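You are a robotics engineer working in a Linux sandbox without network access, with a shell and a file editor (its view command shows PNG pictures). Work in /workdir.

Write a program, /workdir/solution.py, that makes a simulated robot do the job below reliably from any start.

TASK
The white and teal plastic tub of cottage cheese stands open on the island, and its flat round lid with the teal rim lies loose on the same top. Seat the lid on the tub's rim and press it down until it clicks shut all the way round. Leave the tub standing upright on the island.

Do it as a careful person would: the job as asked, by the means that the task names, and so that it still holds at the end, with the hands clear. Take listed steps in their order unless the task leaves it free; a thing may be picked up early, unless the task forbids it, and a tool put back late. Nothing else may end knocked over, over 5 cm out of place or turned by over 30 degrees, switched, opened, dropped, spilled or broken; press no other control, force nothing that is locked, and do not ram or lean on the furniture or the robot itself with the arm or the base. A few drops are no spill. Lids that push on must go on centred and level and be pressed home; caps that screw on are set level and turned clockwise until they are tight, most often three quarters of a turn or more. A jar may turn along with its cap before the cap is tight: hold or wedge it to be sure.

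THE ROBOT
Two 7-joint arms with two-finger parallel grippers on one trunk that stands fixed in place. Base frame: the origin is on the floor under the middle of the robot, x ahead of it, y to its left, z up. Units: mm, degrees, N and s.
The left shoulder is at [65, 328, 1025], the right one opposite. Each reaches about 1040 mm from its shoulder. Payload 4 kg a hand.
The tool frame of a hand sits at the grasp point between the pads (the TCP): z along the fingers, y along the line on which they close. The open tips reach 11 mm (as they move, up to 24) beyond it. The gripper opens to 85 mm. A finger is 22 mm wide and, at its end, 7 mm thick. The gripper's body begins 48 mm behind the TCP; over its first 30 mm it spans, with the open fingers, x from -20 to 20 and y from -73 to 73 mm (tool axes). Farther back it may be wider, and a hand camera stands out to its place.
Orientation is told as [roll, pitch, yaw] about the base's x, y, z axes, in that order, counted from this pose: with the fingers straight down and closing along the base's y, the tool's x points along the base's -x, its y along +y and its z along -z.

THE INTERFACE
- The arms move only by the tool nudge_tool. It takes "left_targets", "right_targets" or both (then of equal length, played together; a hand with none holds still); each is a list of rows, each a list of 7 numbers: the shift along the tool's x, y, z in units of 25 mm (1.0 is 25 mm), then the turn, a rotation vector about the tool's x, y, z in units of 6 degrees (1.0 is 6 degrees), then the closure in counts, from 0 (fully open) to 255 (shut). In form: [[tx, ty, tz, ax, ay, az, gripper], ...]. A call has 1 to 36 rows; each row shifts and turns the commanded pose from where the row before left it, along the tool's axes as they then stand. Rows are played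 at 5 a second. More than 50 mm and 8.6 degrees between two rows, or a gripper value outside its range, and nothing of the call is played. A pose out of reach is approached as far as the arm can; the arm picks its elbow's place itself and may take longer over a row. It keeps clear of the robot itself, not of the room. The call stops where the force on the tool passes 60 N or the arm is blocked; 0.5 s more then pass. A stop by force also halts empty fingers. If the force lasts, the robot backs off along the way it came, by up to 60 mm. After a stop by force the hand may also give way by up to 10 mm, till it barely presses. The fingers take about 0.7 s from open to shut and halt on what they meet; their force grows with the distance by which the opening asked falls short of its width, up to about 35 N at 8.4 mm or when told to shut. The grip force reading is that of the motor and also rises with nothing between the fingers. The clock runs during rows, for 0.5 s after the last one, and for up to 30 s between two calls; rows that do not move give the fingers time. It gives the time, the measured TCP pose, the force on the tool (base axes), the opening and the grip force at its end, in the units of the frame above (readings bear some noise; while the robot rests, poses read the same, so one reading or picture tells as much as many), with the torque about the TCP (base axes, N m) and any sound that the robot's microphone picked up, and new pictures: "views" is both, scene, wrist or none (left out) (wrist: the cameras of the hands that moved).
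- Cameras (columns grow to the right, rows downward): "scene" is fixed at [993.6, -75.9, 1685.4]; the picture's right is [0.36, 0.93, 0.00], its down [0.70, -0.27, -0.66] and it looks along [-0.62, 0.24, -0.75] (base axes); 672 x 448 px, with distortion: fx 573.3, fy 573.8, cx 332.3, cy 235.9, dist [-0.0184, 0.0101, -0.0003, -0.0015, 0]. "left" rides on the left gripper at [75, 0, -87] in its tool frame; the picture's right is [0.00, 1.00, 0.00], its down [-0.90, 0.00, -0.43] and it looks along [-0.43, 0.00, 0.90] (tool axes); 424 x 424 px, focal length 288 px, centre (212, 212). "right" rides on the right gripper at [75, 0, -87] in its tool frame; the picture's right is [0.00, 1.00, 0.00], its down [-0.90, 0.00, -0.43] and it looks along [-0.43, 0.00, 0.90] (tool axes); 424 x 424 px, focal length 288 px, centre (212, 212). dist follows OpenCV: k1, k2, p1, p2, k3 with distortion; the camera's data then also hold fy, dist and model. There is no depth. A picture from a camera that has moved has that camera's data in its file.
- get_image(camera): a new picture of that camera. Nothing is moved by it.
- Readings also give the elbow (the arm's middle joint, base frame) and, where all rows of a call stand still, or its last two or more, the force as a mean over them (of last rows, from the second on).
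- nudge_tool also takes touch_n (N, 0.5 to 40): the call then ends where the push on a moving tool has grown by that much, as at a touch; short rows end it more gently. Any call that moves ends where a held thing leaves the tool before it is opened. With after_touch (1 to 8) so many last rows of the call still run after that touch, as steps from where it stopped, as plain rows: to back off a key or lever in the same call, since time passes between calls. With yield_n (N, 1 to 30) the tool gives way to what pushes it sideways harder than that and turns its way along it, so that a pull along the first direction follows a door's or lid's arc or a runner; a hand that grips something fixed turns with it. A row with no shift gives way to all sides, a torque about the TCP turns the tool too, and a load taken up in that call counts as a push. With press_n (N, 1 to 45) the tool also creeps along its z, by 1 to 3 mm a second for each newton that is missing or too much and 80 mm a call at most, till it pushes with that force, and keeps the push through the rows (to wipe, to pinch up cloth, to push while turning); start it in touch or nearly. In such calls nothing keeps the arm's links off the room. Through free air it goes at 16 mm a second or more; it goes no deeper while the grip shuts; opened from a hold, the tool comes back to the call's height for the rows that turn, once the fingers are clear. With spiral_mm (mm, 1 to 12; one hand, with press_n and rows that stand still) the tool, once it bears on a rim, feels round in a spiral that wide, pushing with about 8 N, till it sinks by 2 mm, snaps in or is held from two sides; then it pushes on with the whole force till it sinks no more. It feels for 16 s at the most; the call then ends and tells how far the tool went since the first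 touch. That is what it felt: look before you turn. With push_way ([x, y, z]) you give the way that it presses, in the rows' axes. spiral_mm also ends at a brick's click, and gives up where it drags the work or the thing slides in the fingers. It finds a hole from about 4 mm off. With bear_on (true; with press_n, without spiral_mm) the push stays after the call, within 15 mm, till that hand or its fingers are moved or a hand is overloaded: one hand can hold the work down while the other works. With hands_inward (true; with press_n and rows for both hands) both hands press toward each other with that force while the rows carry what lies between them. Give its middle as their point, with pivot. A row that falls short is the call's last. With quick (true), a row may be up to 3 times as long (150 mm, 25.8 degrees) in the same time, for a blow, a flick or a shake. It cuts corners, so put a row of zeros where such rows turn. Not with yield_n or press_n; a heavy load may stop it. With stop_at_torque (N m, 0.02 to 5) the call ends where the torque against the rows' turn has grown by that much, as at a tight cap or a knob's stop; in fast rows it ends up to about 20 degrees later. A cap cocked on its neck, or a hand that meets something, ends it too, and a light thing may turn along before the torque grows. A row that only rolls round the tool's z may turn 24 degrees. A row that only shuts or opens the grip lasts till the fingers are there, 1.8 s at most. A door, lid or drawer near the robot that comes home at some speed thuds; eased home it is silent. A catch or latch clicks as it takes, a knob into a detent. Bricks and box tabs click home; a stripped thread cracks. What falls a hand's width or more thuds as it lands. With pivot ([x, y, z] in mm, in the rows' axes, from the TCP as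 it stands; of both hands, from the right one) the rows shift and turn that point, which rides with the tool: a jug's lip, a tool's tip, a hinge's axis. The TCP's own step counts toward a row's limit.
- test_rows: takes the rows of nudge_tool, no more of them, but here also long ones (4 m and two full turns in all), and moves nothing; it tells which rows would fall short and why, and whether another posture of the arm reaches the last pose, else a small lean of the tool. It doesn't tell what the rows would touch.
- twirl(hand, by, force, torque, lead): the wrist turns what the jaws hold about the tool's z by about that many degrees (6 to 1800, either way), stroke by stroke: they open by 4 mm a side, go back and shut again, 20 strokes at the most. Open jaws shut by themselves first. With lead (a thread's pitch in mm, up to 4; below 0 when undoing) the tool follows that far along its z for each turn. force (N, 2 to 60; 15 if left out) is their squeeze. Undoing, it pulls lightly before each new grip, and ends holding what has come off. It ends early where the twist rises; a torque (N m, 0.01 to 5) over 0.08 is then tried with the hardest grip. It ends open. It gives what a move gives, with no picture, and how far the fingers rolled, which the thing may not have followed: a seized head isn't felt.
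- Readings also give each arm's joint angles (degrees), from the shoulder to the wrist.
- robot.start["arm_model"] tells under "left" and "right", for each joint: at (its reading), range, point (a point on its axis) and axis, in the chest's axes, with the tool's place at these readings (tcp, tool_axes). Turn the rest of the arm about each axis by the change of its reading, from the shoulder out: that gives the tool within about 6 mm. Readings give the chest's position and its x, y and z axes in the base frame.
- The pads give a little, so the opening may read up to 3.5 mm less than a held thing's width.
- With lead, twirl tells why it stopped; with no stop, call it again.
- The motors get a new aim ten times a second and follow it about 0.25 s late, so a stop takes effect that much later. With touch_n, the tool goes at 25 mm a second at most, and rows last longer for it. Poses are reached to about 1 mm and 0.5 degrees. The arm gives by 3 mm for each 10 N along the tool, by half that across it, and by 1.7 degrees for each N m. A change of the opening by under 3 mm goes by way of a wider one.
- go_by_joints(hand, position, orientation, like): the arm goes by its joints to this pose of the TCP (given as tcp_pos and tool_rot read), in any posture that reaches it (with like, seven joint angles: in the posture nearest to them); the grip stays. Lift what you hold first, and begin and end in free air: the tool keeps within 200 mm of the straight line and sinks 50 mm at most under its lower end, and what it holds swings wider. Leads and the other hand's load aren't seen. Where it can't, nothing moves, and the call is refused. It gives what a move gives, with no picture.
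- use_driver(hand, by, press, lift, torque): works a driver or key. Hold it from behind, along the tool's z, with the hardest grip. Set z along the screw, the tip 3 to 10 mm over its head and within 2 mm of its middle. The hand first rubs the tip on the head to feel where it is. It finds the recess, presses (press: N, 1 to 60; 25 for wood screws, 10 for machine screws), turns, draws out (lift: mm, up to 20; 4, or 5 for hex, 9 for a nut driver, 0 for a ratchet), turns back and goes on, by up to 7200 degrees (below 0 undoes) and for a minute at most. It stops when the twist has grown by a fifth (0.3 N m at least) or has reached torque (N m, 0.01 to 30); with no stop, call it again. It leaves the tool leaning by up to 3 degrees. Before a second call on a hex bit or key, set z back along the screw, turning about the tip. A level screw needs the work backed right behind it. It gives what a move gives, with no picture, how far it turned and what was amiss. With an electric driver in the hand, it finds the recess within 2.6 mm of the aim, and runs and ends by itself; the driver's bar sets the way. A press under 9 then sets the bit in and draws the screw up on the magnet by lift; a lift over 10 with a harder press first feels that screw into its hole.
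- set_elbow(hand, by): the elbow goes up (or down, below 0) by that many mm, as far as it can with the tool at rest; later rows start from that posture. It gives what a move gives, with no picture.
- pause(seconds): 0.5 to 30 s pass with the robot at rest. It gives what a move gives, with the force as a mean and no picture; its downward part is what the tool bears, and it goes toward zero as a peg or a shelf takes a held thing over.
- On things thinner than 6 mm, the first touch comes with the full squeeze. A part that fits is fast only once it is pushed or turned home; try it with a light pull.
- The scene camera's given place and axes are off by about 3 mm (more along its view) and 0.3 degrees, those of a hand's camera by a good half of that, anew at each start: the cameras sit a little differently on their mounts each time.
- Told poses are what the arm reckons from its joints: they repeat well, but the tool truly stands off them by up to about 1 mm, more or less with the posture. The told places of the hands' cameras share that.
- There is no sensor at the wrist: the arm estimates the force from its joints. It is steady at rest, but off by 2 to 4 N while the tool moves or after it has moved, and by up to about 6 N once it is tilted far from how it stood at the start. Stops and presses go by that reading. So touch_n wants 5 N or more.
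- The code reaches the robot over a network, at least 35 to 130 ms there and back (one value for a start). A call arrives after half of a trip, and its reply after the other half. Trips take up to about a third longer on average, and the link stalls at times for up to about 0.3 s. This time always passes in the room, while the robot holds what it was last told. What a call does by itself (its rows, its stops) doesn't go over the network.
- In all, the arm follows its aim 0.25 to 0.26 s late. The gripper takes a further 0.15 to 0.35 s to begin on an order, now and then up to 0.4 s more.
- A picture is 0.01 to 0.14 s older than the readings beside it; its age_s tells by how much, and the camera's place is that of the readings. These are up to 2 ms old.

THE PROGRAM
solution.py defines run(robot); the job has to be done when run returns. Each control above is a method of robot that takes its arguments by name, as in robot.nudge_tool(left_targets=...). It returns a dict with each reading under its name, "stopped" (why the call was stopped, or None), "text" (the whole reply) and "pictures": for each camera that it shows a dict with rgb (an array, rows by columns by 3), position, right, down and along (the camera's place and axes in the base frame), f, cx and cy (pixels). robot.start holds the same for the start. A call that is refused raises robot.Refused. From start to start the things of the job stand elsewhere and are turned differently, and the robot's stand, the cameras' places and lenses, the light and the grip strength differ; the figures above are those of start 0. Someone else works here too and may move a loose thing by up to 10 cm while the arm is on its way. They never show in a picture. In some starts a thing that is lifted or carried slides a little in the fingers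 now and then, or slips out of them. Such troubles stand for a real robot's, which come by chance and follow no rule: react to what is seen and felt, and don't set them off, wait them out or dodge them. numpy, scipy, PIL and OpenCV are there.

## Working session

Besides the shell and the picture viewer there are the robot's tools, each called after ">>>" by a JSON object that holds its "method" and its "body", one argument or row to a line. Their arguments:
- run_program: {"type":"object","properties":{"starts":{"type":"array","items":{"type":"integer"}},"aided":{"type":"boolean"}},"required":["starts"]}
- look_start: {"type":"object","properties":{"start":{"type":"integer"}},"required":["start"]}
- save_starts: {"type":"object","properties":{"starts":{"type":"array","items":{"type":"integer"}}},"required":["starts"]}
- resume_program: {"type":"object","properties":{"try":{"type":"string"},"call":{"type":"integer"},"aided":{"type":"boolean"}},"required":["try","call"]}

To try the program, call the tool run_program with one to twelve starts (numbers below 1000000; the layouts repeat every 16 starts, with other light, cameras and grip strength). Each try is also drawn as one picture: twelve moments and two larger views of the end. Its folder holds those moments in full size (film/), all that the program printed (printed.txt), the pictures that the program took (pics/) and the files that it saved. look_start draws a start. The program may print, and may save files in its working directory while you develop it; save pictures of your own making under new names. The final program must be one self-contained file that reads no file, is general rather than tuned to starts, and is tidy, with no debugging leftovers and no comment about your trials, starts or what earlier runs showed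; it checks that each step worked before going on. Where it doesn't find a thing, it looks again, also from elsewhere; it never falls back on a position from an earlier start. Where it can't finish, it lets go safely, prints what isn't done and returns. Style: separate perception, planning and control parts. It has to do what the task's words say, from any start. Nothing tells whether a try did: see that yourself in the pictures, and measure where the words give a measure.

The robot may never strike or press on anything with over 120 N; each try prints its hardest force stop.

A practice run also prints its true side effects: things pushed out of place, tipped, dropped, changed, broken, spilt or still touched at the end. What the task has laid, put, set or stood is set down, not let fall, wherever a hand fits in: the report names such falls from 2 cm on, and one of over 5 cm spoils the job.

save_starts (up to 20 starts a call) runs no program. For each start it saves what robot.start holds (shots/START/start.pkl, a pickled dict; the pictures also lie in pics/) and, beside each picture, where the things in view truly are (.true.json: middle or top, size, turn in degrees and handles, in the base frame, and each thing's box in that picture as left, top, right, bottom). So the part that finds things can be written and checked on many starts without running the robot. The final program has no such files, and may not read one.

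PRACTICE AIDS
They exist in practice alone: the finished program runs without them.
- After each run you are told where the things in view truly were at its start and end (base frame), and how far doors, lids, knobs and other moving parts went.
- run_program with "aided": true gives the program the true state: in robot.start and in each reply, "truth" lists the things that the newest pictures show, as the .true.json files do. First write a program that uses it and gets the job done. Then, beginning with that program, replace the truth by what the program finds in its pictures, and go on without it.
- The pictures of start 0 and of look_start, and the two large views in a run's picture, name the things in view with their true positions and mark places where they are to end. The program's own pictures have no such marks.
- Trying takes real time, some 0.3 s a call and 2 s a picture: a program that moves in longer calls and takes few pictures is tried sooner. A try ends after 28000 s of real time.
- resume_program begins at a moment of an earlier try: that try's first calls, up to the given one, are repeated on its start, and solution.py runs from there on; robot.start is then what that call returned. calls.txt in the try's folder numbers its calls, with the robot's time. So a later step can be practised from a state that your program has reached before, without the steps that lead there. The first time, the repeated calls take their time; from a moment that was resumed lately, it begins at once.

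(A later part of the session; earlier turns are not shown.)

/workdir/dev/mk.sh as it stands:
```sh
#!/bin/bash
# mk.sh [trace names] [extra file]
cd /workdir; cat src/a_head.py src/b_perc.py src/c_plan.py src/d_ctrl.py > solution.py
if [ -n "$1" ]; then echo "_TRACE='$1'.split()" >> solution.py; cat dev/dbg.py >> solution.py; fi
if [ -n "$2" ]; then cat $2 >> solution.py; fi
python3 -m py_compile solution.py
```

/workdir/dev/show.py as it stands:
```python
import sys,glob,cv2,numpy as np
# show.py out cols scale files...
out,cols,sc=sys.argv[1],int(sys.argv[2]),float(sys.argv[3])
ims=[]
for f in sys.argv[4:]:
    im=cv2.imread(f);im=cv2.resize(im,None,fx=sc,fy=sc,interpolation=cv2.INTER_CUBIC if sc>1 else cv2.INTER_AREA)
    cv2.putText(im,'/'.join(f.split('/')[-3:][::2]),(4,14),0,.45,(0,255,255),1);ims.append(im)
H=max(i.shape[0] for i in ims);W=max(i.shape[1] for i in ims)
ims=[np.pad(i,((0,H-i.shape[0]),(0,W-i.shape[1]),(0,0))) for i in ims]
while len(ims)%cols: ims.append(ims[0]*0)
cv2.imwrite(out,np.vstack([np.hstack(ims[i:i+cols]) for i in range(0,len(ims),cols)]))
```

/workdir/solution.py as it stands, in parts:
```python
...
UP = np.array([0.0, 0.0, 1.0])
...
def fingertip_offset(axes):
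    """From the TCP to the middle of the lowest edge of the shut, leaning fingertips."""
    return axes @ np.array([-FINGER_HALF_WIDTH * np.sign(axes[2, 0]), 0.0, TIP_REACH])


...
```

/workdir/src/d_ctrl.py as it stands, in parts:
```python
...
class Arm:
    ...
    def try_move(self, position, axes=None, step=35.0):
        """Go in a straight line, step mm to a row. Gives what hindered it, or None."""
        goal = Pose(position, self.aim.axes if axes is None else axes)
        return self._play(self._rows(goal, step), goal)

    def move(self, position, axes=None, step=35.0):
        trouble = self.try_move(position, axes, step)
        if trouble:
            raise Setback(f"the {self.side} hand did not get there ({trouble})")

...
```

```bash
cd /workdir; for r in 027_start8 029_start0 030_start0 031_start8; do echo "== $r"; grep -A14 "def press_at" runs/$r/solution.py 2>/dev/null; done; cut -c1-170 runs/027_start8/printed.txt | tail -32; cut -c1-170 runs/029_start0/printed.txt | head -50; ls runs | sed -n '20,60p' | tr '\n' ' '
```

```text
== 027_start8
== 029_start0
== 030_start0
    def press_at(self, point):
        """Press on the lid with a force that only grows, so that it goes right home."""
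        arm = self.watcher
        arm.move(point - fingertip_offset(arm.aim.axes) + 10 * UP, step=15.0)
        arm.try_move(arm.aim.position - 12.5 * UP, step=2.5)
        arm.bear_down(PRESS_FORCE)
        if abs(arm.fingertip[2] - point[2]) > 9:
            raise Setback("the fingertips did not meet the lid on the tub")

    def shift_on_rim(self, shift):
        """Slide a lid that lies well off the middle most of the way there."""
        arm = self.watcher
        if not arm.touch_down(45.0):
            raise Setback("the fingertips did not meet the lid on the tub")
        arm.bear_down(SHIFT_FORCE)
== 031_start8
128 locate_tub [ 699.6  -68.3 1022.8] tub[701, -67, 969]t0 lid[454, -231, 919]t0
138 pick_up None tub[701, -67, 969]t0 lid[464, -193, 1077]t2
140 bring_to_tub [ 700.   -67.7 1022.8] tub[701, -67, 969]t0 lid[613, -135, 1066]t13
143 label_error [ -1.5  -0.  -16.9] tub[701, -67, 969]t0 lid[705, -65, 1057]t13
144 label_error [ 0.5  0.9 -0.6] tub[701, -67, 969]t0 lid[704, -66, 1040]t13
145 label_error [-0.3 -0.3  0.2] tub[701, -67, 969]t0 lid[704, -65, 1040]t13
156 hook_on [ -4.  26. -14. 137.  26. -62.  88.] tub[701, -67, 969]t0 lid[701, -67, 1023]t0
157 lid_on_tub [-0.2 -1.   4.5] tub[701, -67, 969]t0 lid[701, -67, 1023]t0
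!! 165.4 press_shut the fingertips did not meet the lid on the tub tub[701, -67, 969]t0 lid[701, -67, 1023]t0
Setback: the fingertips did not meet the lid on the tub.
189 locate_lid (array([ 699.3,  -69.5, 1027.3]), True) tub[701, -67, 969]t0 lid[701, -67, 1023]t0
199 lid_on_tub [-0.4 -0.4  4.5] tub[701, -67, 969]t0 lid[701, -67, 1023]t0
!! 207.5 press_shut the fingertips did not meet the lid on the tub tub[701, -67, 969]t0 lid[701, -67, 1023]t0
Setback: the fingertips did not meet the lid on the tub.
218 locate_lid (array([ 698.8,  -69.3, 1027.3]), True) tub[701, -67, 969]t0 lid[701, -67, 1023]t0
229 lid_on_tub [-0.2 -0.3  4.5] tub[701, -67, 969]t0 lid[701, -67, 1023]t0
!! 237.4 press_shut the fingertips did not meet the lid on the tub tub[701, -67, 969]t0 lid[701, -67, 1023]t0
Setback: the fingertips did not meet the lid on the tub.
248 locate_lid (array([ 699. ,  -69.1, 1027.3]), True) tub[701, -67, 969]t0 lid[701, -67, 1023]t0
258 lid_on_tub [-0.3 -0.4  4.5] tub[701, -67, 969]t0 lid[701, -67, 1023]t0
!! 266.4 press_shut the fingertips did not meet the lid on the tub tub[701, -67, 969]t0 lid[701, -67, 1023]t0
Setback: the fingertips did not meet the lid on the tub.
   heard snap 267.3 {}
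278 locate_lid (array([ 699.2,  -69.4, 1027.3]), True) tub[701, -67, 969]t0 lid[701, -67, 1023]t0
287 lid_on_tub [-0.1 -0.4  4.5] tub[701, -67, 969]t0 lid[701, -67, 1023]t0
!! 295.7 press_round the fingertips did not meet the lid on the tub tub[701, -67, 969]t0 lid[701, -67, 1023]t0
Setback: the fingertips did not meet the lid on the tub.
306 locate_lid (array([ 699.3,  -69.6, 1027.3]), True) tub[701, -67, 969]t0 lid[701, -67, 1023]t0
318 lid_on_tub [-0.2 -0.3  4.5] tub[701, -67, 969]t0 lid[701, -67, 1023]t0
!! 325.6 press_round the fingertips did not meet the lid on the tub tub[701, -67, 969]t0 lid[701, -67, 1023]t0
Setback: the fingertips did not meet the lid on the tub.
Not done: the lid clicked, but could not be confirmed shut all round.
138.9 nudge l {'press_n': 5} [712.7, 250.6, 1054.4] [0.2, -0.9, 4.3]  ([708.0, 247.0, 1023.0], 0, [1019.0, 1028.0]) ([708.0, 247.0], 0) 
   heard snap 139.9 {}
139.9 nudge l {} [712.3, 250.3, 1061.6] [1.6, -0.1, 0.3] HEARD snap ([708.0, 247.0, 1023.0], 0, [1019.0, 1028.0]) ([708.0, 247.0], 0) 
139.9 get_i l {} [712.3, 250.3, 1061.6] [1.6, -0.1, 0.3]  ([708.0, 247.0, 1023.0], 0, [1019.0, 1028.0]) ([708.0, 247.0], 0) 
142.2 nudge l {'press_n': 5} [712.6, 250.2, 1054.6] [0.2, -0.5, 4.8]  ([708.0, 247.0, 1023.0], 0, [1019.0, 1028.0]) ([708.0, 247.0], 0) 
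144.4 nudge l {'press_n': 20} [712.4, 250.2, 1054.3] [-2.8, -0.2, 20.0]  ([708.0, 247.0, 1023.0], 0, [1019.0, 1028.0]) ([709.0, 247.0], 0) 
146.6 nudge l {'press_n': 40} [712.2, 250.2, 1054.1] [-7.7, -1.5, 41.0]  ([708.0, 247.0, 1023.0], 0, [1019.0, 1028.0]) ([709.0, 247.0], 0) 
012_start5 012_start6 012_start7 012_start9 013_start0 014_start0 014_start8 015_start0 016_start0 017_start0 018_start0 019_start0 020_start0 021_start0 022_start0 023_start0 024_start0 025_start0 026_start0 027_start0 027_start1 027_start2 027_start8 028_start8 029_start0 030_start0 031_start3 031_start4 031_start5 031_start6 031_start7 031_start9 032_start4 033_start10 033_start11 033_start12 033_start13 033_start14 033_start15 033_start4 033_start8 
```

```bash
cd /workdir; cut -c1-220 runs/028_start8/printed.txt | head -30; tail -20 runs/028_start8/solution.py | cut -c1-200; grep -A22 "def press_shut" runs/027_start8/solution.py; grep -A8 "def touch_down" runs/027_start8/solution.py
```

```text
t: 162.0
left_tcp_pos: [697.9, -66.8, 1075.4]
left_tool_rot: [-0.2, 30.5, 147.4]
left_wrist_force: [2.2, 2.4, -1.4]
left_ft_torque: [-0.25, 0.27, -0.05]
left_finger_gap: 0.0
left_grip_force: 35.2
left_joint angles: [29.0, 42.0, -6.8, 47.5, 5.7, 60.2, -1.8]
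left_elbow: [308.0, 199.2, 1337.9]
right_tcp_pos: [591.2, -135.1, 1055.6]
right_tool_rot: [80.6, 0.1, -57.7]
right_wrist_force: [-0.1, 0.9, -1.0]
right_ft_torque: 
tip [ 700.2  -68.2 1049.1] [ 0.4 -0.3 -0.9]
165.4 nudge l {'touch_n': 6} [698.2, -66.9, 1054.0] [0.5, 3.7, 2.0]  ([701.0, -67.0, 1023.0], 0, [1019.0, 1028.0]) ([701.0, -67.0], 0) 
t: 165.4
left_tcp_pos: [698.2, -66.9, 1054.0]
left_tool_rot: [-0.2, 30.9, 147.4]
left_wrist_force: [0.5, 3.7, 2.0]
left_ft_torque: [-0.37, 0.08, -0.11]
left_finger_gap: 0.0
left_grip_force: 33.7
left_joint angles: [28.9, 41.9, -6.8, 51.9, 5.8, 55.6, -2.0]
left_elbow: [308.0, 199.0, 1339.0]
right_tcp_pos: [591.1, -135.1, 1055.7]
 None [ 700.7  -68.4 1027.8]
166.9 pause r {} [591.1, -135.1, 1055.7] [0.3, 1.3, -1.9]  ([701.0, -67.0, 1023.0], 0, [1019.0, 1028.0]) ([701.0, -67.0], 0) 
[0.57, 3.61, 2.01] [ 700.8  -68.4 1027.8]
    job.hand_views=[];job.start_height=1160;job.overhead={a:a.pose.axes[2,2]<-0.3 for a in job.arms}
    job.table=914.;job.table_felt=True;job.rim=None if rim is None else np.array(rim,float);job.picked_at=None
    return job
_call=Link.call
def _logged(self,control,**a):
    r=_call(self,control,**a)
    T={q['name']:q for q in self.readings.get('truth',[])}
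    q=T.get('lid');t=T.get('dairy tub')
    s='left' if 'left_targets' in a or a.get('hand')=='left' or a.get('camera')=='left' else 'right'
    print(f"{self.readings['t']:.1f}",control[:5],s[0],{k:v for k,v in a.items() if k in('press_n','touch_n','spiral_mm')},self.readings[s+'_tcp_pos'],self.readings[s+'_wrist_force'],'HEARD '+str(r['h
    return r
Link.call=_logged
def run(robot):
    job=resumed(robot,(LOOSE,SHUT),[700,-67.7,1022.8]);arm,helper=job.arms
    print(robot.start['text'][:420])
    print('tip',helper.fingertip,helper.pose.axes[:,2])
    goal=Pose(helper.aim.position-28*UP,helper.aim.axes)
    r=job.link.call('nudge_tool',left_targets=helper._rows(goal,2.0),touch_n=6,views='wrist')
    print(r['text'][:330],r['stopped'],helper.fingertip)
    r=job.link.call('pause',seconds=1);print(r.get('left_mean force'),helper.fingertip)
    def press_shut(self):
        """Slide the lid into its seat and press its middle until it clicks."""
        arm = self.watcher
        for feel_round in (False, False, True, True):
            lid = self.lid_on_tub()
            offset = level(lid.top - self.rim)
            axes = self.reach_over(arm, lid)
            unloaded = arm.upward_force
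            self.touch_lid(arm, lid.top - offset * np.clip(1 - 15 / length(offset), 0, 0.5), axes, 20)
            if 1.0 < length(offset) < LID_RADIUS:
                arm.bear_down(max(SEAT_FORCE + unloaded, 2.0))
                arm.bear_down(max(SEAT_FORCE + unloaded, 2.0), with_slack(-offset))
            if feel_round:
                arm.bear_down(PRESS_FORCES[0], spiral_mm=6)
            for force in PRESS_FORCES:
                arm.bear_down(force)
                if self.link.heard_click():
                    break
            arm.lift_off(force, 30.0)
            if self.link.heard_click():
                return
        raise Setback("the lid did not click")

    def touch_down(self, depth):
        """Lower the hand until it touches, by depth at the most."""
        goal = Pose(self.aim.position - depth * UP, self.aim.axes)
        trouble = self._play(self._rows(goal, 2.0), goal, touch_n=6)
        return bool(trouble) and "force" in trouble

    def bear_down(self, force, shift=None, **options):
        """Push straight down with a force, and keep it through a level shift."""
        options.update(press_n=force, push_way=(self.aim.axes.T @ -UP).tolist())
```

```bash
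cd /workdir; python3 - <<'E'
p='src/d_ctrl.py';s=open(p).read()
old='''        """Press on the lid with a force that only grows, so that it goes right home."""
        arm = self.watcher
        arm.move(point - fingertip_offset(arm.aim.axes) + 10 * UP, step=15.0)
        arm.try_move(arm.aim.position - 12.5 * UP, step=2.5)
'''
new='''        """Press on the lid in one push from just above it, so that it goes right home."""
        arm = self.watcher
        arm.move(point - fingertip_offset(arm.aim.axes) + 8 * UP, step=10.0)
'''
assert old in s;open(p,'w').write(s.replace(old,new))
E
dev/mk.sh; diff dev/solution_v3.py solution.py; md5sum solution.py; python3 -c "
import random;random.seed(23)
L=[random.randrange(100,62000)*16+k for k in [9,8,2,6,9,10,14,15]+list(range(16))];print(L[:12]);print(L[12:])"
```

```text
1216c1216
<         """Press on the lid with a force that only grows, so that it goes right home."""
---
>         """Press on the lid in one push from just above it, so that it goes right home."""
1218,1219c1218
<         arm.move(point - fingertip_offset(arm.aim.axes) + 10 * UP, step=15.0)
<         arm.try_move(arm.aim.position - 12.5 * UP, step=2.5)
---
>         arm.move(point - fingertip_offset(arm.aim.axes) + 8 * UP, step=10.0)
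ccf0edd5198f958d2b429259b46a167e  solution.py
[971385, 818840, 305586, 937382, 871545, 89210, 19518, 622399, 323232, 445921, 399202, 557427]
[377076, 138229, 762822, 202919, 281976, 467769, 16362, 233387, 651884, 478749, 947070, 27583]
```

>>> {"method": "run_program", "body": {
  "starts": [971385,818840,305586,937382,871545,89210,19518,622399,323232,445921,399202,557427],
  "aided": false
}}

```text
start 971385: the program ran to its end; ended at 151 s after 100 calls; force stops 0; side effects: none; picture: runs/061_start971385/film.png
truly, at the start (base frame, mm): dairy tub middle [778.0, -21.0, 969.0], turned 123.0 degrees; lid middle [679.0, -99.0, 919.0], turned -45.0 degrees
truly, at the end (base frame, mm): dairy tub middle [778.0, -21.0, 969.0], turned 123.0 degrees; lid middle [778.0, -21.0, 1022.0], turned -68.0 degrees
truly, parts that move: island cupboard right door turns from 0 (shut) to 95 (open) degrees: 0 at the start, 0 to 0 on the way, 0 at the end
The lid is shut all round and the tub stands on the island.

start 818840: the program ran to its end; ended at 203 s after 117 calls; force stops 0; side effects: none; picture: runs/061_start818840/film.png
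truly, at the start (base frame, mm): dairy tub middle [701.0, -67.0, 969.0], turned 176.0 degrees; lid middle [410.0, 50.0, 919.0], turned -90.0 degrees
truly, at the end (base frame, mm): dairy tub middle [701.0, -67.0, 969.0], turned 176.0 degrees; lid middle [701.0, -67.0, 1022.0], turned -137.0 degrees
The lid is shut all round and the tub stands on the island.

start 305586: the program ran to its end; ended at 167 s after 106 calls; force stops 0; side effects: none; picture: runs/061_start305586/film.png
truly, at the start (base frame, mm): dairy tub middle [479.0, 175.0, 969.0], turned 15.0 degrees; lid middle [643.0, -64.0, 919.0], turned -45.0 degrees
truly, at the end (base frame, mm): dairy tub middle [479.0, 174.0, 969.0], turned 15.0 degrees; lid middle [479.0, 174.0, 1022.0], turned -22.0 degrees
truly, parts that move: island cupboard right door turns from 0 (shut) to 95 (open) degrees: 0 at the start, 0 to 0 on the way, 0 at the end
The lid is shut all round and the tub stands on the island.

start 937382: the program ran to its end; ended at 130 s after 82 calls; force stops 0; side effects: none; picture: runs/061_start937382/film.png
truly, at the start (base frame, mm): dairy tub middle [544.0, 95.0, 969.0], turned -35.0 degrees; lid middle [679.0, -170.0, 919.0], turned -45.0 degrees
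truly, at the end (base frame, mm): dairy tub middle [545.0, 95.0, 969.0], turned -35.0 degrees; lid middle [545.0, 95.0, 1022.0], turned -30.0 degrees
truly, parts that move: island cupboard right door turns from 0 (shut) to 95 (open) degrees: 0 at the start, 0 to 0 on the way, 0 at the end
The lid is shut all round and the tub stands on the island.

start 871545: the program ran to its end; ended at 144 s after 91 calls; force stops 0; side effects: none; picture: runs/061_start871545/film.png
truly, at the start (base frame, mm): dairy tub middle [778.0, -21.0, 969.0], turned 123.0 degrees; lid middle [679.0, -99.0, 919.0], turned -45.0 degrees
truly, at the end (base frame, mm): dairy tub middle [778.0, -21.0, 969.0], turned 123.0 degrees; lid middle [778.0, -21.0, 1022.0], turned -67.0 degrees
truly, parts that move: island cupboard right door turns from 0 (shut) to 95 (open) degrees: 0 at the start, 0 to 0 on the way, 0 at the end
The lid is shut all round and the tub stands on the island.

start 89210: the program ran to its end; ended at 168 s after 105 calls; force stops 0; side effects: none; picture: runs/061_start89210/film.png
truly, at the start (base frame, mm): dairy tub middle [452.0, 398.0, 969.0], turned -171.0 degrees; lid middle [679.0, -99.0, 919.0], turned -45.0 degrees
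truly, at the end (base frame, mm): dairy tub middle [452.0, 398.0, 969.0], turned -171.0 degrees; lid middle [452.0, 398.0, 1022.0], turned -29.0 degrees
truly, parts that move: island cupboard right door turns from 0 (shut) to 95 (open) degrees: 0 at the start, 0 to 0 on the way, 0 at the end
The lid is shut all round and the tub stands on the island.

start 19518: the program ran to its end; ended at 155 s after 93 calls; force stops 0; side effects: none; picture: runs/061_start19518/film.png
truly, at the start (base frame, mm): dairy tub middle [804.0, 260.0, 969.0], turned -49.0 degrees; lid middle [643.0, -64.0, 919.0], turned -45.0 degrees
truly, at the end (base frame, mm): dairy tub middle [805.0, 260.0, 969.0], turned -49.0 degrees; lid middle [805.0, 260.0, 1022.0], turned -57.0 degrees
truly, parts that move: island cupboard right door turns from 0 (shut) to 95 (open) degrees: 0 at the start, 0 to 0 on the way, 0 at the end
The lid is shut all round and the tub stands on the island.

start 622399: the program ran to its end; ended at 137 s after 82 calls; force stops 0; side effects: none; picture: runs/061_start622399/film.png
truly, at the start (base frame, mm): dairy tub middle [769.0, 249.0, 969.0], turned 175.0 degrees; lid middle [714.0, -134.0, 919.0], turned -45.0 degrees
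truly, at the end (base frame, mm): dairy tub middle [770.0, 249.0, 969.0], turned 175.0 degrees; lid middle [770.0, 249.0, 1022.0], turned -51.0 degrees
truly, parts that move: island cupboard right door turns from 0 (shut) to 95 (open) degrees: 0 at the start, 0 to 0 on the way, 0 at the end
The lid is shut all round and the tub stands on the island.

start 323232: the program ran to its end; ended at 283 s after 152 calls; force stops 0; side effects: none; picture: runs/061_start323232/film.png
truly, at the start (base frame, mm): dairy tub middle [709.0, 247.0, 969.0], turned 84.0 degrees; lid middle [643.0, -64.0, 919.0], turned -45.0 degrees
truly, at the end (base frame, mm): dairy tub middle [709.0, 247.0, 969.0], turned 84.0 degrees; lid middle [626.0, -139.0, 919.0], turned -47.0 degrees
Setback: the lid is no longer at the edge.
Setback: the lid is no longer at the edge.
Setback: the lid is no longer at the edge.
Setback: the lid is no longer at the edge.
Setback: the lid is no longer at the edge.
Setback: the lid is no longer at the edge.
Not done: the lid is not shut on the tub.

start 445921: the program ran to its end; ended at 146 s after 95 calls; force stops 0; side effects: none; picture: runs/061_start445921/film.png
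truly, at the start (base frame, mm): dairy tub middle [498.0, 258.0, 969.0], turned -131.0 degrees; lid middle [679.0, -99.0, 919.0], turned -45.0 degrees
truly, at the end (base frame, mm): dairy tub middle [498.0, 257.0, 969.0], turned -131.0 degrees; lid middle [498.0, 257.0, 1022.0], turned -38.0 degrees
truly, parts that move: island cupboard right door turns from 0 (shut) to 95 (open) degrees: 0 at the start, 0 to 0 on the way, 0 at the end
The lid is shut all round and the tub stands on the island.

start 399202: the program ran to its end; ended at 181 s after 117 calls; force stops 0; side effects: none; picture: runs/061_start399202/film.png
truly, at the start (base frame, mm): dairy tub middle [479.0, 175.0, 969.0], turned 15.0 degrees; lid middle [643.0, -64.0, 919.0], turned -45.0 degrees
truly, at the end (base frame, mm): dairy tub middle [479.0, 174.0, 969.0], turned 15.0 degrees; lid middle [479.0, 174.0, 1022.0], turned -22.0 degrees
truly, parts that move: island cupboard right door turns from 0 (shut) to 95 (open) degrees: 0 at the start, 0 to 0 on the way, 0 at the end
The lid is shut all round and the tub stands on the island.

start 557427: the program ran to its end; ended at 276 s after 157 calls; force stops 0; side effects: yoghurt tub/cap on the floor; picture: runs/061_start557427/film.png
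truly, at the start (base frame, mm): dairy tub middle [545.0, 59.0, 969.0], turned -99.0 degrees; lid middle [679.0, -99.0, 919.0], turned -45.0 degrees
truly, at the end (base frame, mm): dairy tub middle [545.0, 59.0, 969.0], turned -99.0 degrees
truly, parts that move: island cupboard right door turns from 0 (shut) to 95 (open) degrees: 0 at the start, 0 to 0 on the way, 0 at the end
Setback: the lid sits badly in the fingers.
Setback: the lid sits badly in the fingers.
Setback: the lid is nowhere to be seen.
Setback: the lid is nowhere to be seen.
Setback: the lid is nowhere to be seen.
Setback: the lid is nowhere to be seen.
Not done: the lid is not shut on the tub.
```

>>> {"method": "run_program", "body": {
  "starts": [377076,138229,762822,202919,281976,467769,16362,233387,651884,478749,947070,27583],
  "aided": false
}}

```text
start 377076: the program ran to its end; ended at 171 s after 107 calls; force stops 0; side effects: none; picture: runs/062_start377076/film.png
truly, at the start (base frame, mm): dairy tub middle [774.0, 223.0, 969.0], turned -83.0 degrees; lid middle [679.0, -170.0, 919.0], turned -45.0 degrees
truly, at the end (base frame, mm): dairy tub middle [775.0, 223.0, 969.0], turned -83.0 degrees; lid middle [775.0, 223.0, 1022.0], turned -52.0 degrees; large paddle board middle [1008.0, 556.0, 922.0], turned -99.0 degrees
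truly, parts that move: island cupboard right door turns from 0 (shut) to 95 (open) degrees: 0 at the start, 0 to 0 on the way, 0 at the end
The lid is shut all round and the tub stands on the island.

start 138229: the program ran to its end; ended at 169 s after 108 calls; force stops 0; side effects: none; picture: runs/062_start138229/film.png
truly, at the start (base frame, mm): dairy tub middle [637.0, 131.0, 969.0], turned -118.0 degrees; lid middle [714.0, -134.0, 919.0], turned -45.0 degrees
truly, at the end (base frame, mm): dairy tub middle [637.0, 131.0, 969.0], turned -118.0 degrees; lid middle [637.0, 131.0, 1022.0], turned -51.0 degrees
truly, parts that move: island cupboard right door turns from 0 (shut) to 95 (open) degrees: 0 at the start, 0 to 0 on the way, 0 at the end
The lid is shut all round and the tub stands on the island.

start 762822: the program ran to its end; ended at 167 s after 108 calls; force stops 0; side effects: none; picture: runs/062_start762822/film.png
truly, at the start (base frame, mm): dairy tub middle [544.0, 95.0, 969.0], turned -35.0 degrees; lid middle [679.0, -170.0, 919.0], turned -45.0 degrees
truly, at the end (base frame, mm): dairy tub middle [545.0, 95.0, 969.0], turned -34.0 degrees; lid middle [545.0, 95.0, 1022.0], turned -23.0 degrees
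truly, parts that move: island cupboard right door turns from 0 (shut) to 95 (open) degrees: 0 at the start, 0 to 0 on the way, 0 at the end
The lid is shut all round and the tub stands on the island.

start 202919: the program ran to its end; ended at 173 s after 108 calls; force stops 0; side effects: none; picture: runs/062_start202919/film.png
truly, at the start (base frame, mm): dairy tub middle [737.0, 262.0, 969.0], turned -162.0 degrees; lid middle [714.0, -134.0, 919.0], turned -45.0 degrees
truly, at the end (base frame, mm): dairy tub middle [737.0, 262.0, 969.0], turned -162.0 degrees; lid middle [737.0, 262.0, 1022.0], turned -50.0 degrees
truly, parts that move: island cupboard right door turns from 0 (shut) to 95 (open) degrees: 0 at the start, 0 to 0 on the way, 0 at the end
The lid is shut all round and the tub stands on the island.

start 281976: the program ran to its end; ended at 182 s after 108 calls; force stops 0; side effects: none; picture: runs/062_start281976/film.png
truly, at the start (base frame, mm): dairy tub middle [701.0, -67.0, 969.0], turned 176.0 degrees; lid middle [410.0, 50.0, 919.0], turned -90.0 degrees
truly, at the end (base frame, mm): dairy tub middle [701.0, -67.0, 969.0], turned 176.0 degrees; lid middle [701.0, -67.0, 1022.0], turned -139.0 degrees
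The lid is shut all round and the tub stands on the island.

start 467769: the program ran to its end; ended at 157 s after 99 calls; force stops 0; side effects: none; picture: runs/062_start467769/film.png
truly, at the start (base frame, mm): dairy tub middle [778.0, -21.0, 969.0], turned 123.0 degrees; lid middle [679.0, -99.0, 919.0], turned -45.0 degrees
truly, at the end (base frame, mm): dairy tub middle [778.0, -21.0, 969.0], turned 123.0 degrees; lid middle [778.0, -21.0, 1022.0], turned -65.0 degrees
truly, parts that move: island cupboard right door turns from 0 (shut) to 95 (open) degrees: 0 at the start, 0 to 0 on the way, 0 at the end
The lid is shut all round and the tub stands on the island.

start 16362: the program ran to its end; ended at 281 s after 168 calls; force stops 0; side effects: none; picture: runs/062_start16362/film.png
truly, at the start (base frame, mm): dairy tub middle [452.0, 398.0, 969.0], turned -172.0 degrees; lid middle [679.0, -99.0, 919.0], turned -45.0 degrees
truly, at the end (base frame, mm): dairy tub middle [452.0, 398.0, 969.0], turned -171.0 degrees; lid middle [452.0, 398.0, 1022.0], turned 154.0 degrees
truly, parts that move: island cupboard right door turns from 0 (shut) to 95 (open) degrees: 0 at the start, 0 to 0 on the way, 0 at the end
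Setback: the right hand did not get there (stopped in row 17 (right hand): the held thing left the tool; the commanded pose is now the measured one).
The lid is shut all round and the tub stands on the island.

start 233387: the program ran to its end; ended at 167 s after 104 calls; force stops 0; side effects: none; picture: runs/062_start233387/film.png
truly, at the start (base frame, mm): dairy tub middle [593.0, 104.0, 969.0], turned -79.0 degrees; lid middle [644.0, -134.0, 919.0], turned -45.0 degrees
truly, at the end (base frame, mm): dairy tub middle [594.0, 104.0, 969.0], turned -79.0 degrees; lid middle [594.0, 104.0, 1022.0], turned -37.0 degrees
truly, parts that move: island cupboard right door turns from 0 (shut) to 95 (open) degrees: 0 at the start, 0 to 0 on the way, 0 at the end
The lid is shut all round and the tub stands on the island.

start 651884: the program ran to its end; ended at 133 s after 84 calls; force stops 0; side effects: none; picture: runs/062_start651884/film.png
truly, at the start (base frame, mm): dairy tub middle [696.0, 301.0, 969.0], turned 74.0 degrees; lid middle [643.0, -64.0, 919.0], turned -45.0 degrees
truly, at the end (base frame, mm): dairy tub middle [696.0, 301.0, 969.0], turned 74.0 degrees; lid middle [696.0, 301.0, 1022.0], turned -49.0 degrees
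truly, parts that move: island cupboard right door turns from 0 (shut) to 95 (open) degrees: 0 at the start, 0 to 0 on the way, 0 at the end
The lid is shut all round and the tub stands on the island.

start 478749: the program ran to its end; ended at 148 s after 93 calls; force stops 0; side effects: none; picture: runs/062_start478749/film.png
truly, at the start (base frame, mm): dairy tub middle [691.0, 120.0, 969.0], turned -14.0 degrees; lid middle [643.0, -134.0, 919.0], turned -45.0 degrees
truly, at the end (base frame, mm): dairy tub middle [691.0, 120.0, 969.0], turned -14.0 degrees; lid middle [691.0, 120.0, 1022.0], turned -55.0 degrees
truly, parts that move: island cupboard right door turns from 0 (shut) to 95 (open) degrees: 0 at the start, 0 to 0 on the way, 0 at the end
The lid is shut all round and the tub stands on the island.

start 947070: the program ran to its end; ended at 184 s after 115 calls; force stops 0; side effects: none; picture: runs/062_start947070/film.png
truly, at the start (base frame, mm): dairy tub middle [804.0, 260.0, 969.0], turned -49.0 degrees; lid middle [643.0, -64.0, 919.0], turned -45.0 degrees
truly, at the end (base frame, mm): dairy tub middle [804.0, 259.0, 969.0], turned -50.0 degrees; lid middle [804.0, 259.0, 1022.0], turned -53.0 degrees
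truly, parts that move: island cupboard right door turns from 0 (shut) to 95 (open) degrees: 0 at the start, 0 to 0 on the way, 0 at the end
The lid is shut all round and the tub stands on the island.

start 27583: the program ran to its end; ended at 170 s after 105 calls; force stops 0; side effects: none; picture: runs/062_start27583/film.png
truly, at the start (base frame, mm): dairy tub middle [769.0, 249.0, 969.0], turned 175.0 degrees; lid middle [714.0, -134.0, 919.0], turned -45.0 degrees
truly, at the end (base frame, mm): dairy tub middle [770.0, 249.0, 969.0], turned 175.0 degrees; lid middle [770.0, 249.0, 1022.0], turned -51.0 degrees
truly, parts that move: island cupboard right door turns from 0 (shut) to 95 (open) degrees: 0 at the start, 0 to 0 on the way, 0 at the end
The lid is shut all round and the tub stands on the island.
```

```bash
cd /workdir; cp solution.py dev/solution_v4.py; for r in 061_start323232 061_start557427; do ls runs/$r/pics/*.png | xargs -n1 basename | tr '\n' ' '; echo; done; awk 'NR>38&&NR<80{printf "%s:%s:%s ",$1,$2,substr($4,1,3)}' runs/061_start557427/calls.txt
```

```text
000_left.png 000_right.png 000_scene.png 001_right.png 002_left.png 007_right.png 009_right.png 010_scene.png 012_right.png 017_right.png 026_right.png 031_right.png 040_right.png 049_left.png 050_right.png 054_right.png 055_left.png 062_right.png 064_right.png 065_scene.png 067_right.png 075_left.png 076_right.png 080_right.png 081_left.png 088_right.png 090_right.png 091_scene.png 093_right.png 100_left.png 101_right.png 106_right.png 107_left.png 113_right.png 115_right.png 116_scene.png 118_right.png 125_left.png 126_right.png 131_right.png 132_left.png 138_right.png 140_right.png 141_scene.png 143_right.png 150_left.png 151_right.png 155_right.png 156_left.png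 163_right.png 165_right.png 166_scene.png 168_right.png 175_left.png 176_right.png 
000_left.png 000_right.png 000_scene.png 001_right.png 002_left.png 007_right.png 009_right.png 010_scene.png 012_right.png 017_right.png 026_right.png 031_right.png 040_right.png 049_left.png 050_right.png 058_right.png 062_right.png 072_right.png 073_left.png 074_scene.png 079_right.png 081_right.png 084_right.png 086_right.png 089_right.png 092_left.png 095_left.png 097_left.png 100_left.png 102_left.png 103_right.png 104_left.png 105_scene.png 108_right.png 111_right.png 113_right.png 115_right.png 118_right.png 121_left.png 123_left.png 126_left.png 128_left.png 130_left.png 131_right.png 132_left.png 133_scene.png 136_right.png 138_right.png 141_right.png 143_right.png 145_right.png 149_left.png 151_left.png 153_left.png 155_left.png 158_left.png 159_right.png 160_left.png 161_scene.png 164_right.png 166_right.png 169_right.png 171_right.png 173_right.png 177_left.png 179_left.png 181_left.png 183_left.png 186_left.png 
39:75.1:get 40:76.7:nud 41:78.3:nud 42:80.7:nud 43:81.9:nud 44:83.9:nud 45:85.3:nud 46:85.4:get 47:87.3:nud 48:88.1:nud 49:88.2:get 50:91.3:nud 51:92.2:nud 52:94.4:nud 53:95.8:nud 54:98.0:nud 55:101.0:nud 56:102.3:nud 57:102.4:get 58:102.5:get 59:102.6:get 60:103.7:nud 61:111.2:go_ 62:113.8:nud 63:113.9:get 64:116.5:nud 65:116.6:get 66:121.2:nud 67:121.3:get 68:123.4:nud 69:123.5:get 70:127.9:nud 71:128.0:get 72:129.6:nud 73:133.7:nud 74:133.8:get 75:136.4:nud 76:136.6:get 77:141.1:nud 78:141.2:get 79:144.0:nud 
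```

View /workdir/runs/061_start557427/film.png

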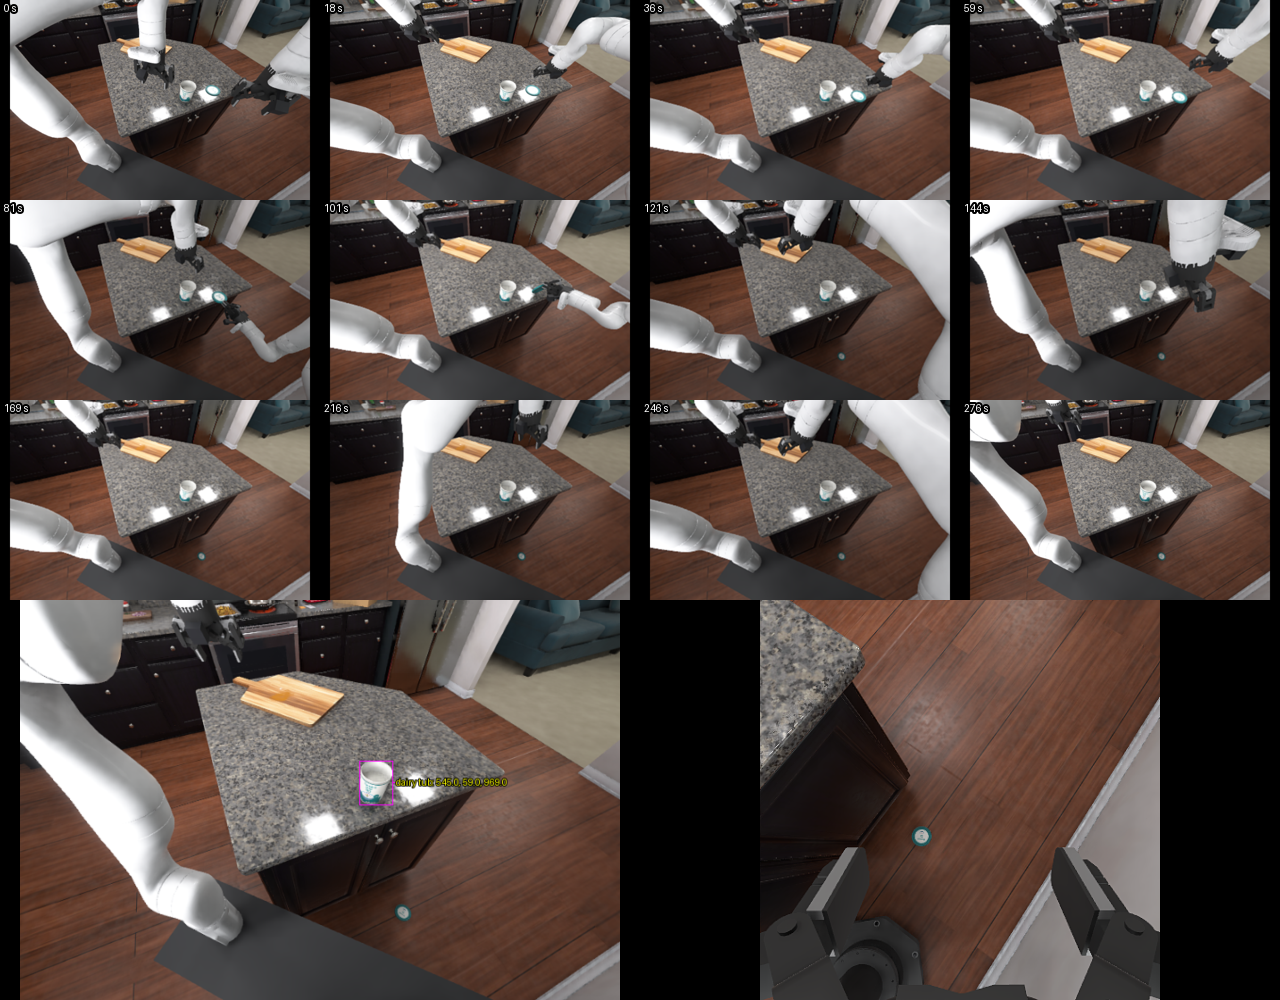

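```bash
cd /workdir; python3 dev/show.py /tmp/m.png 4 1.0 runs/061_start557427/pics/{050_right,058_right,062_right,072_right}.png runs/061_start323232/pics/{040_right,050_right,076_right,101_right}.png; python3 dev/show.py /tmp/m2.png 2 1.3 runs/061_start557427/film/05_101s.png runs/061_start557427/pics/074_scene.png
```

```text
(no output)
```

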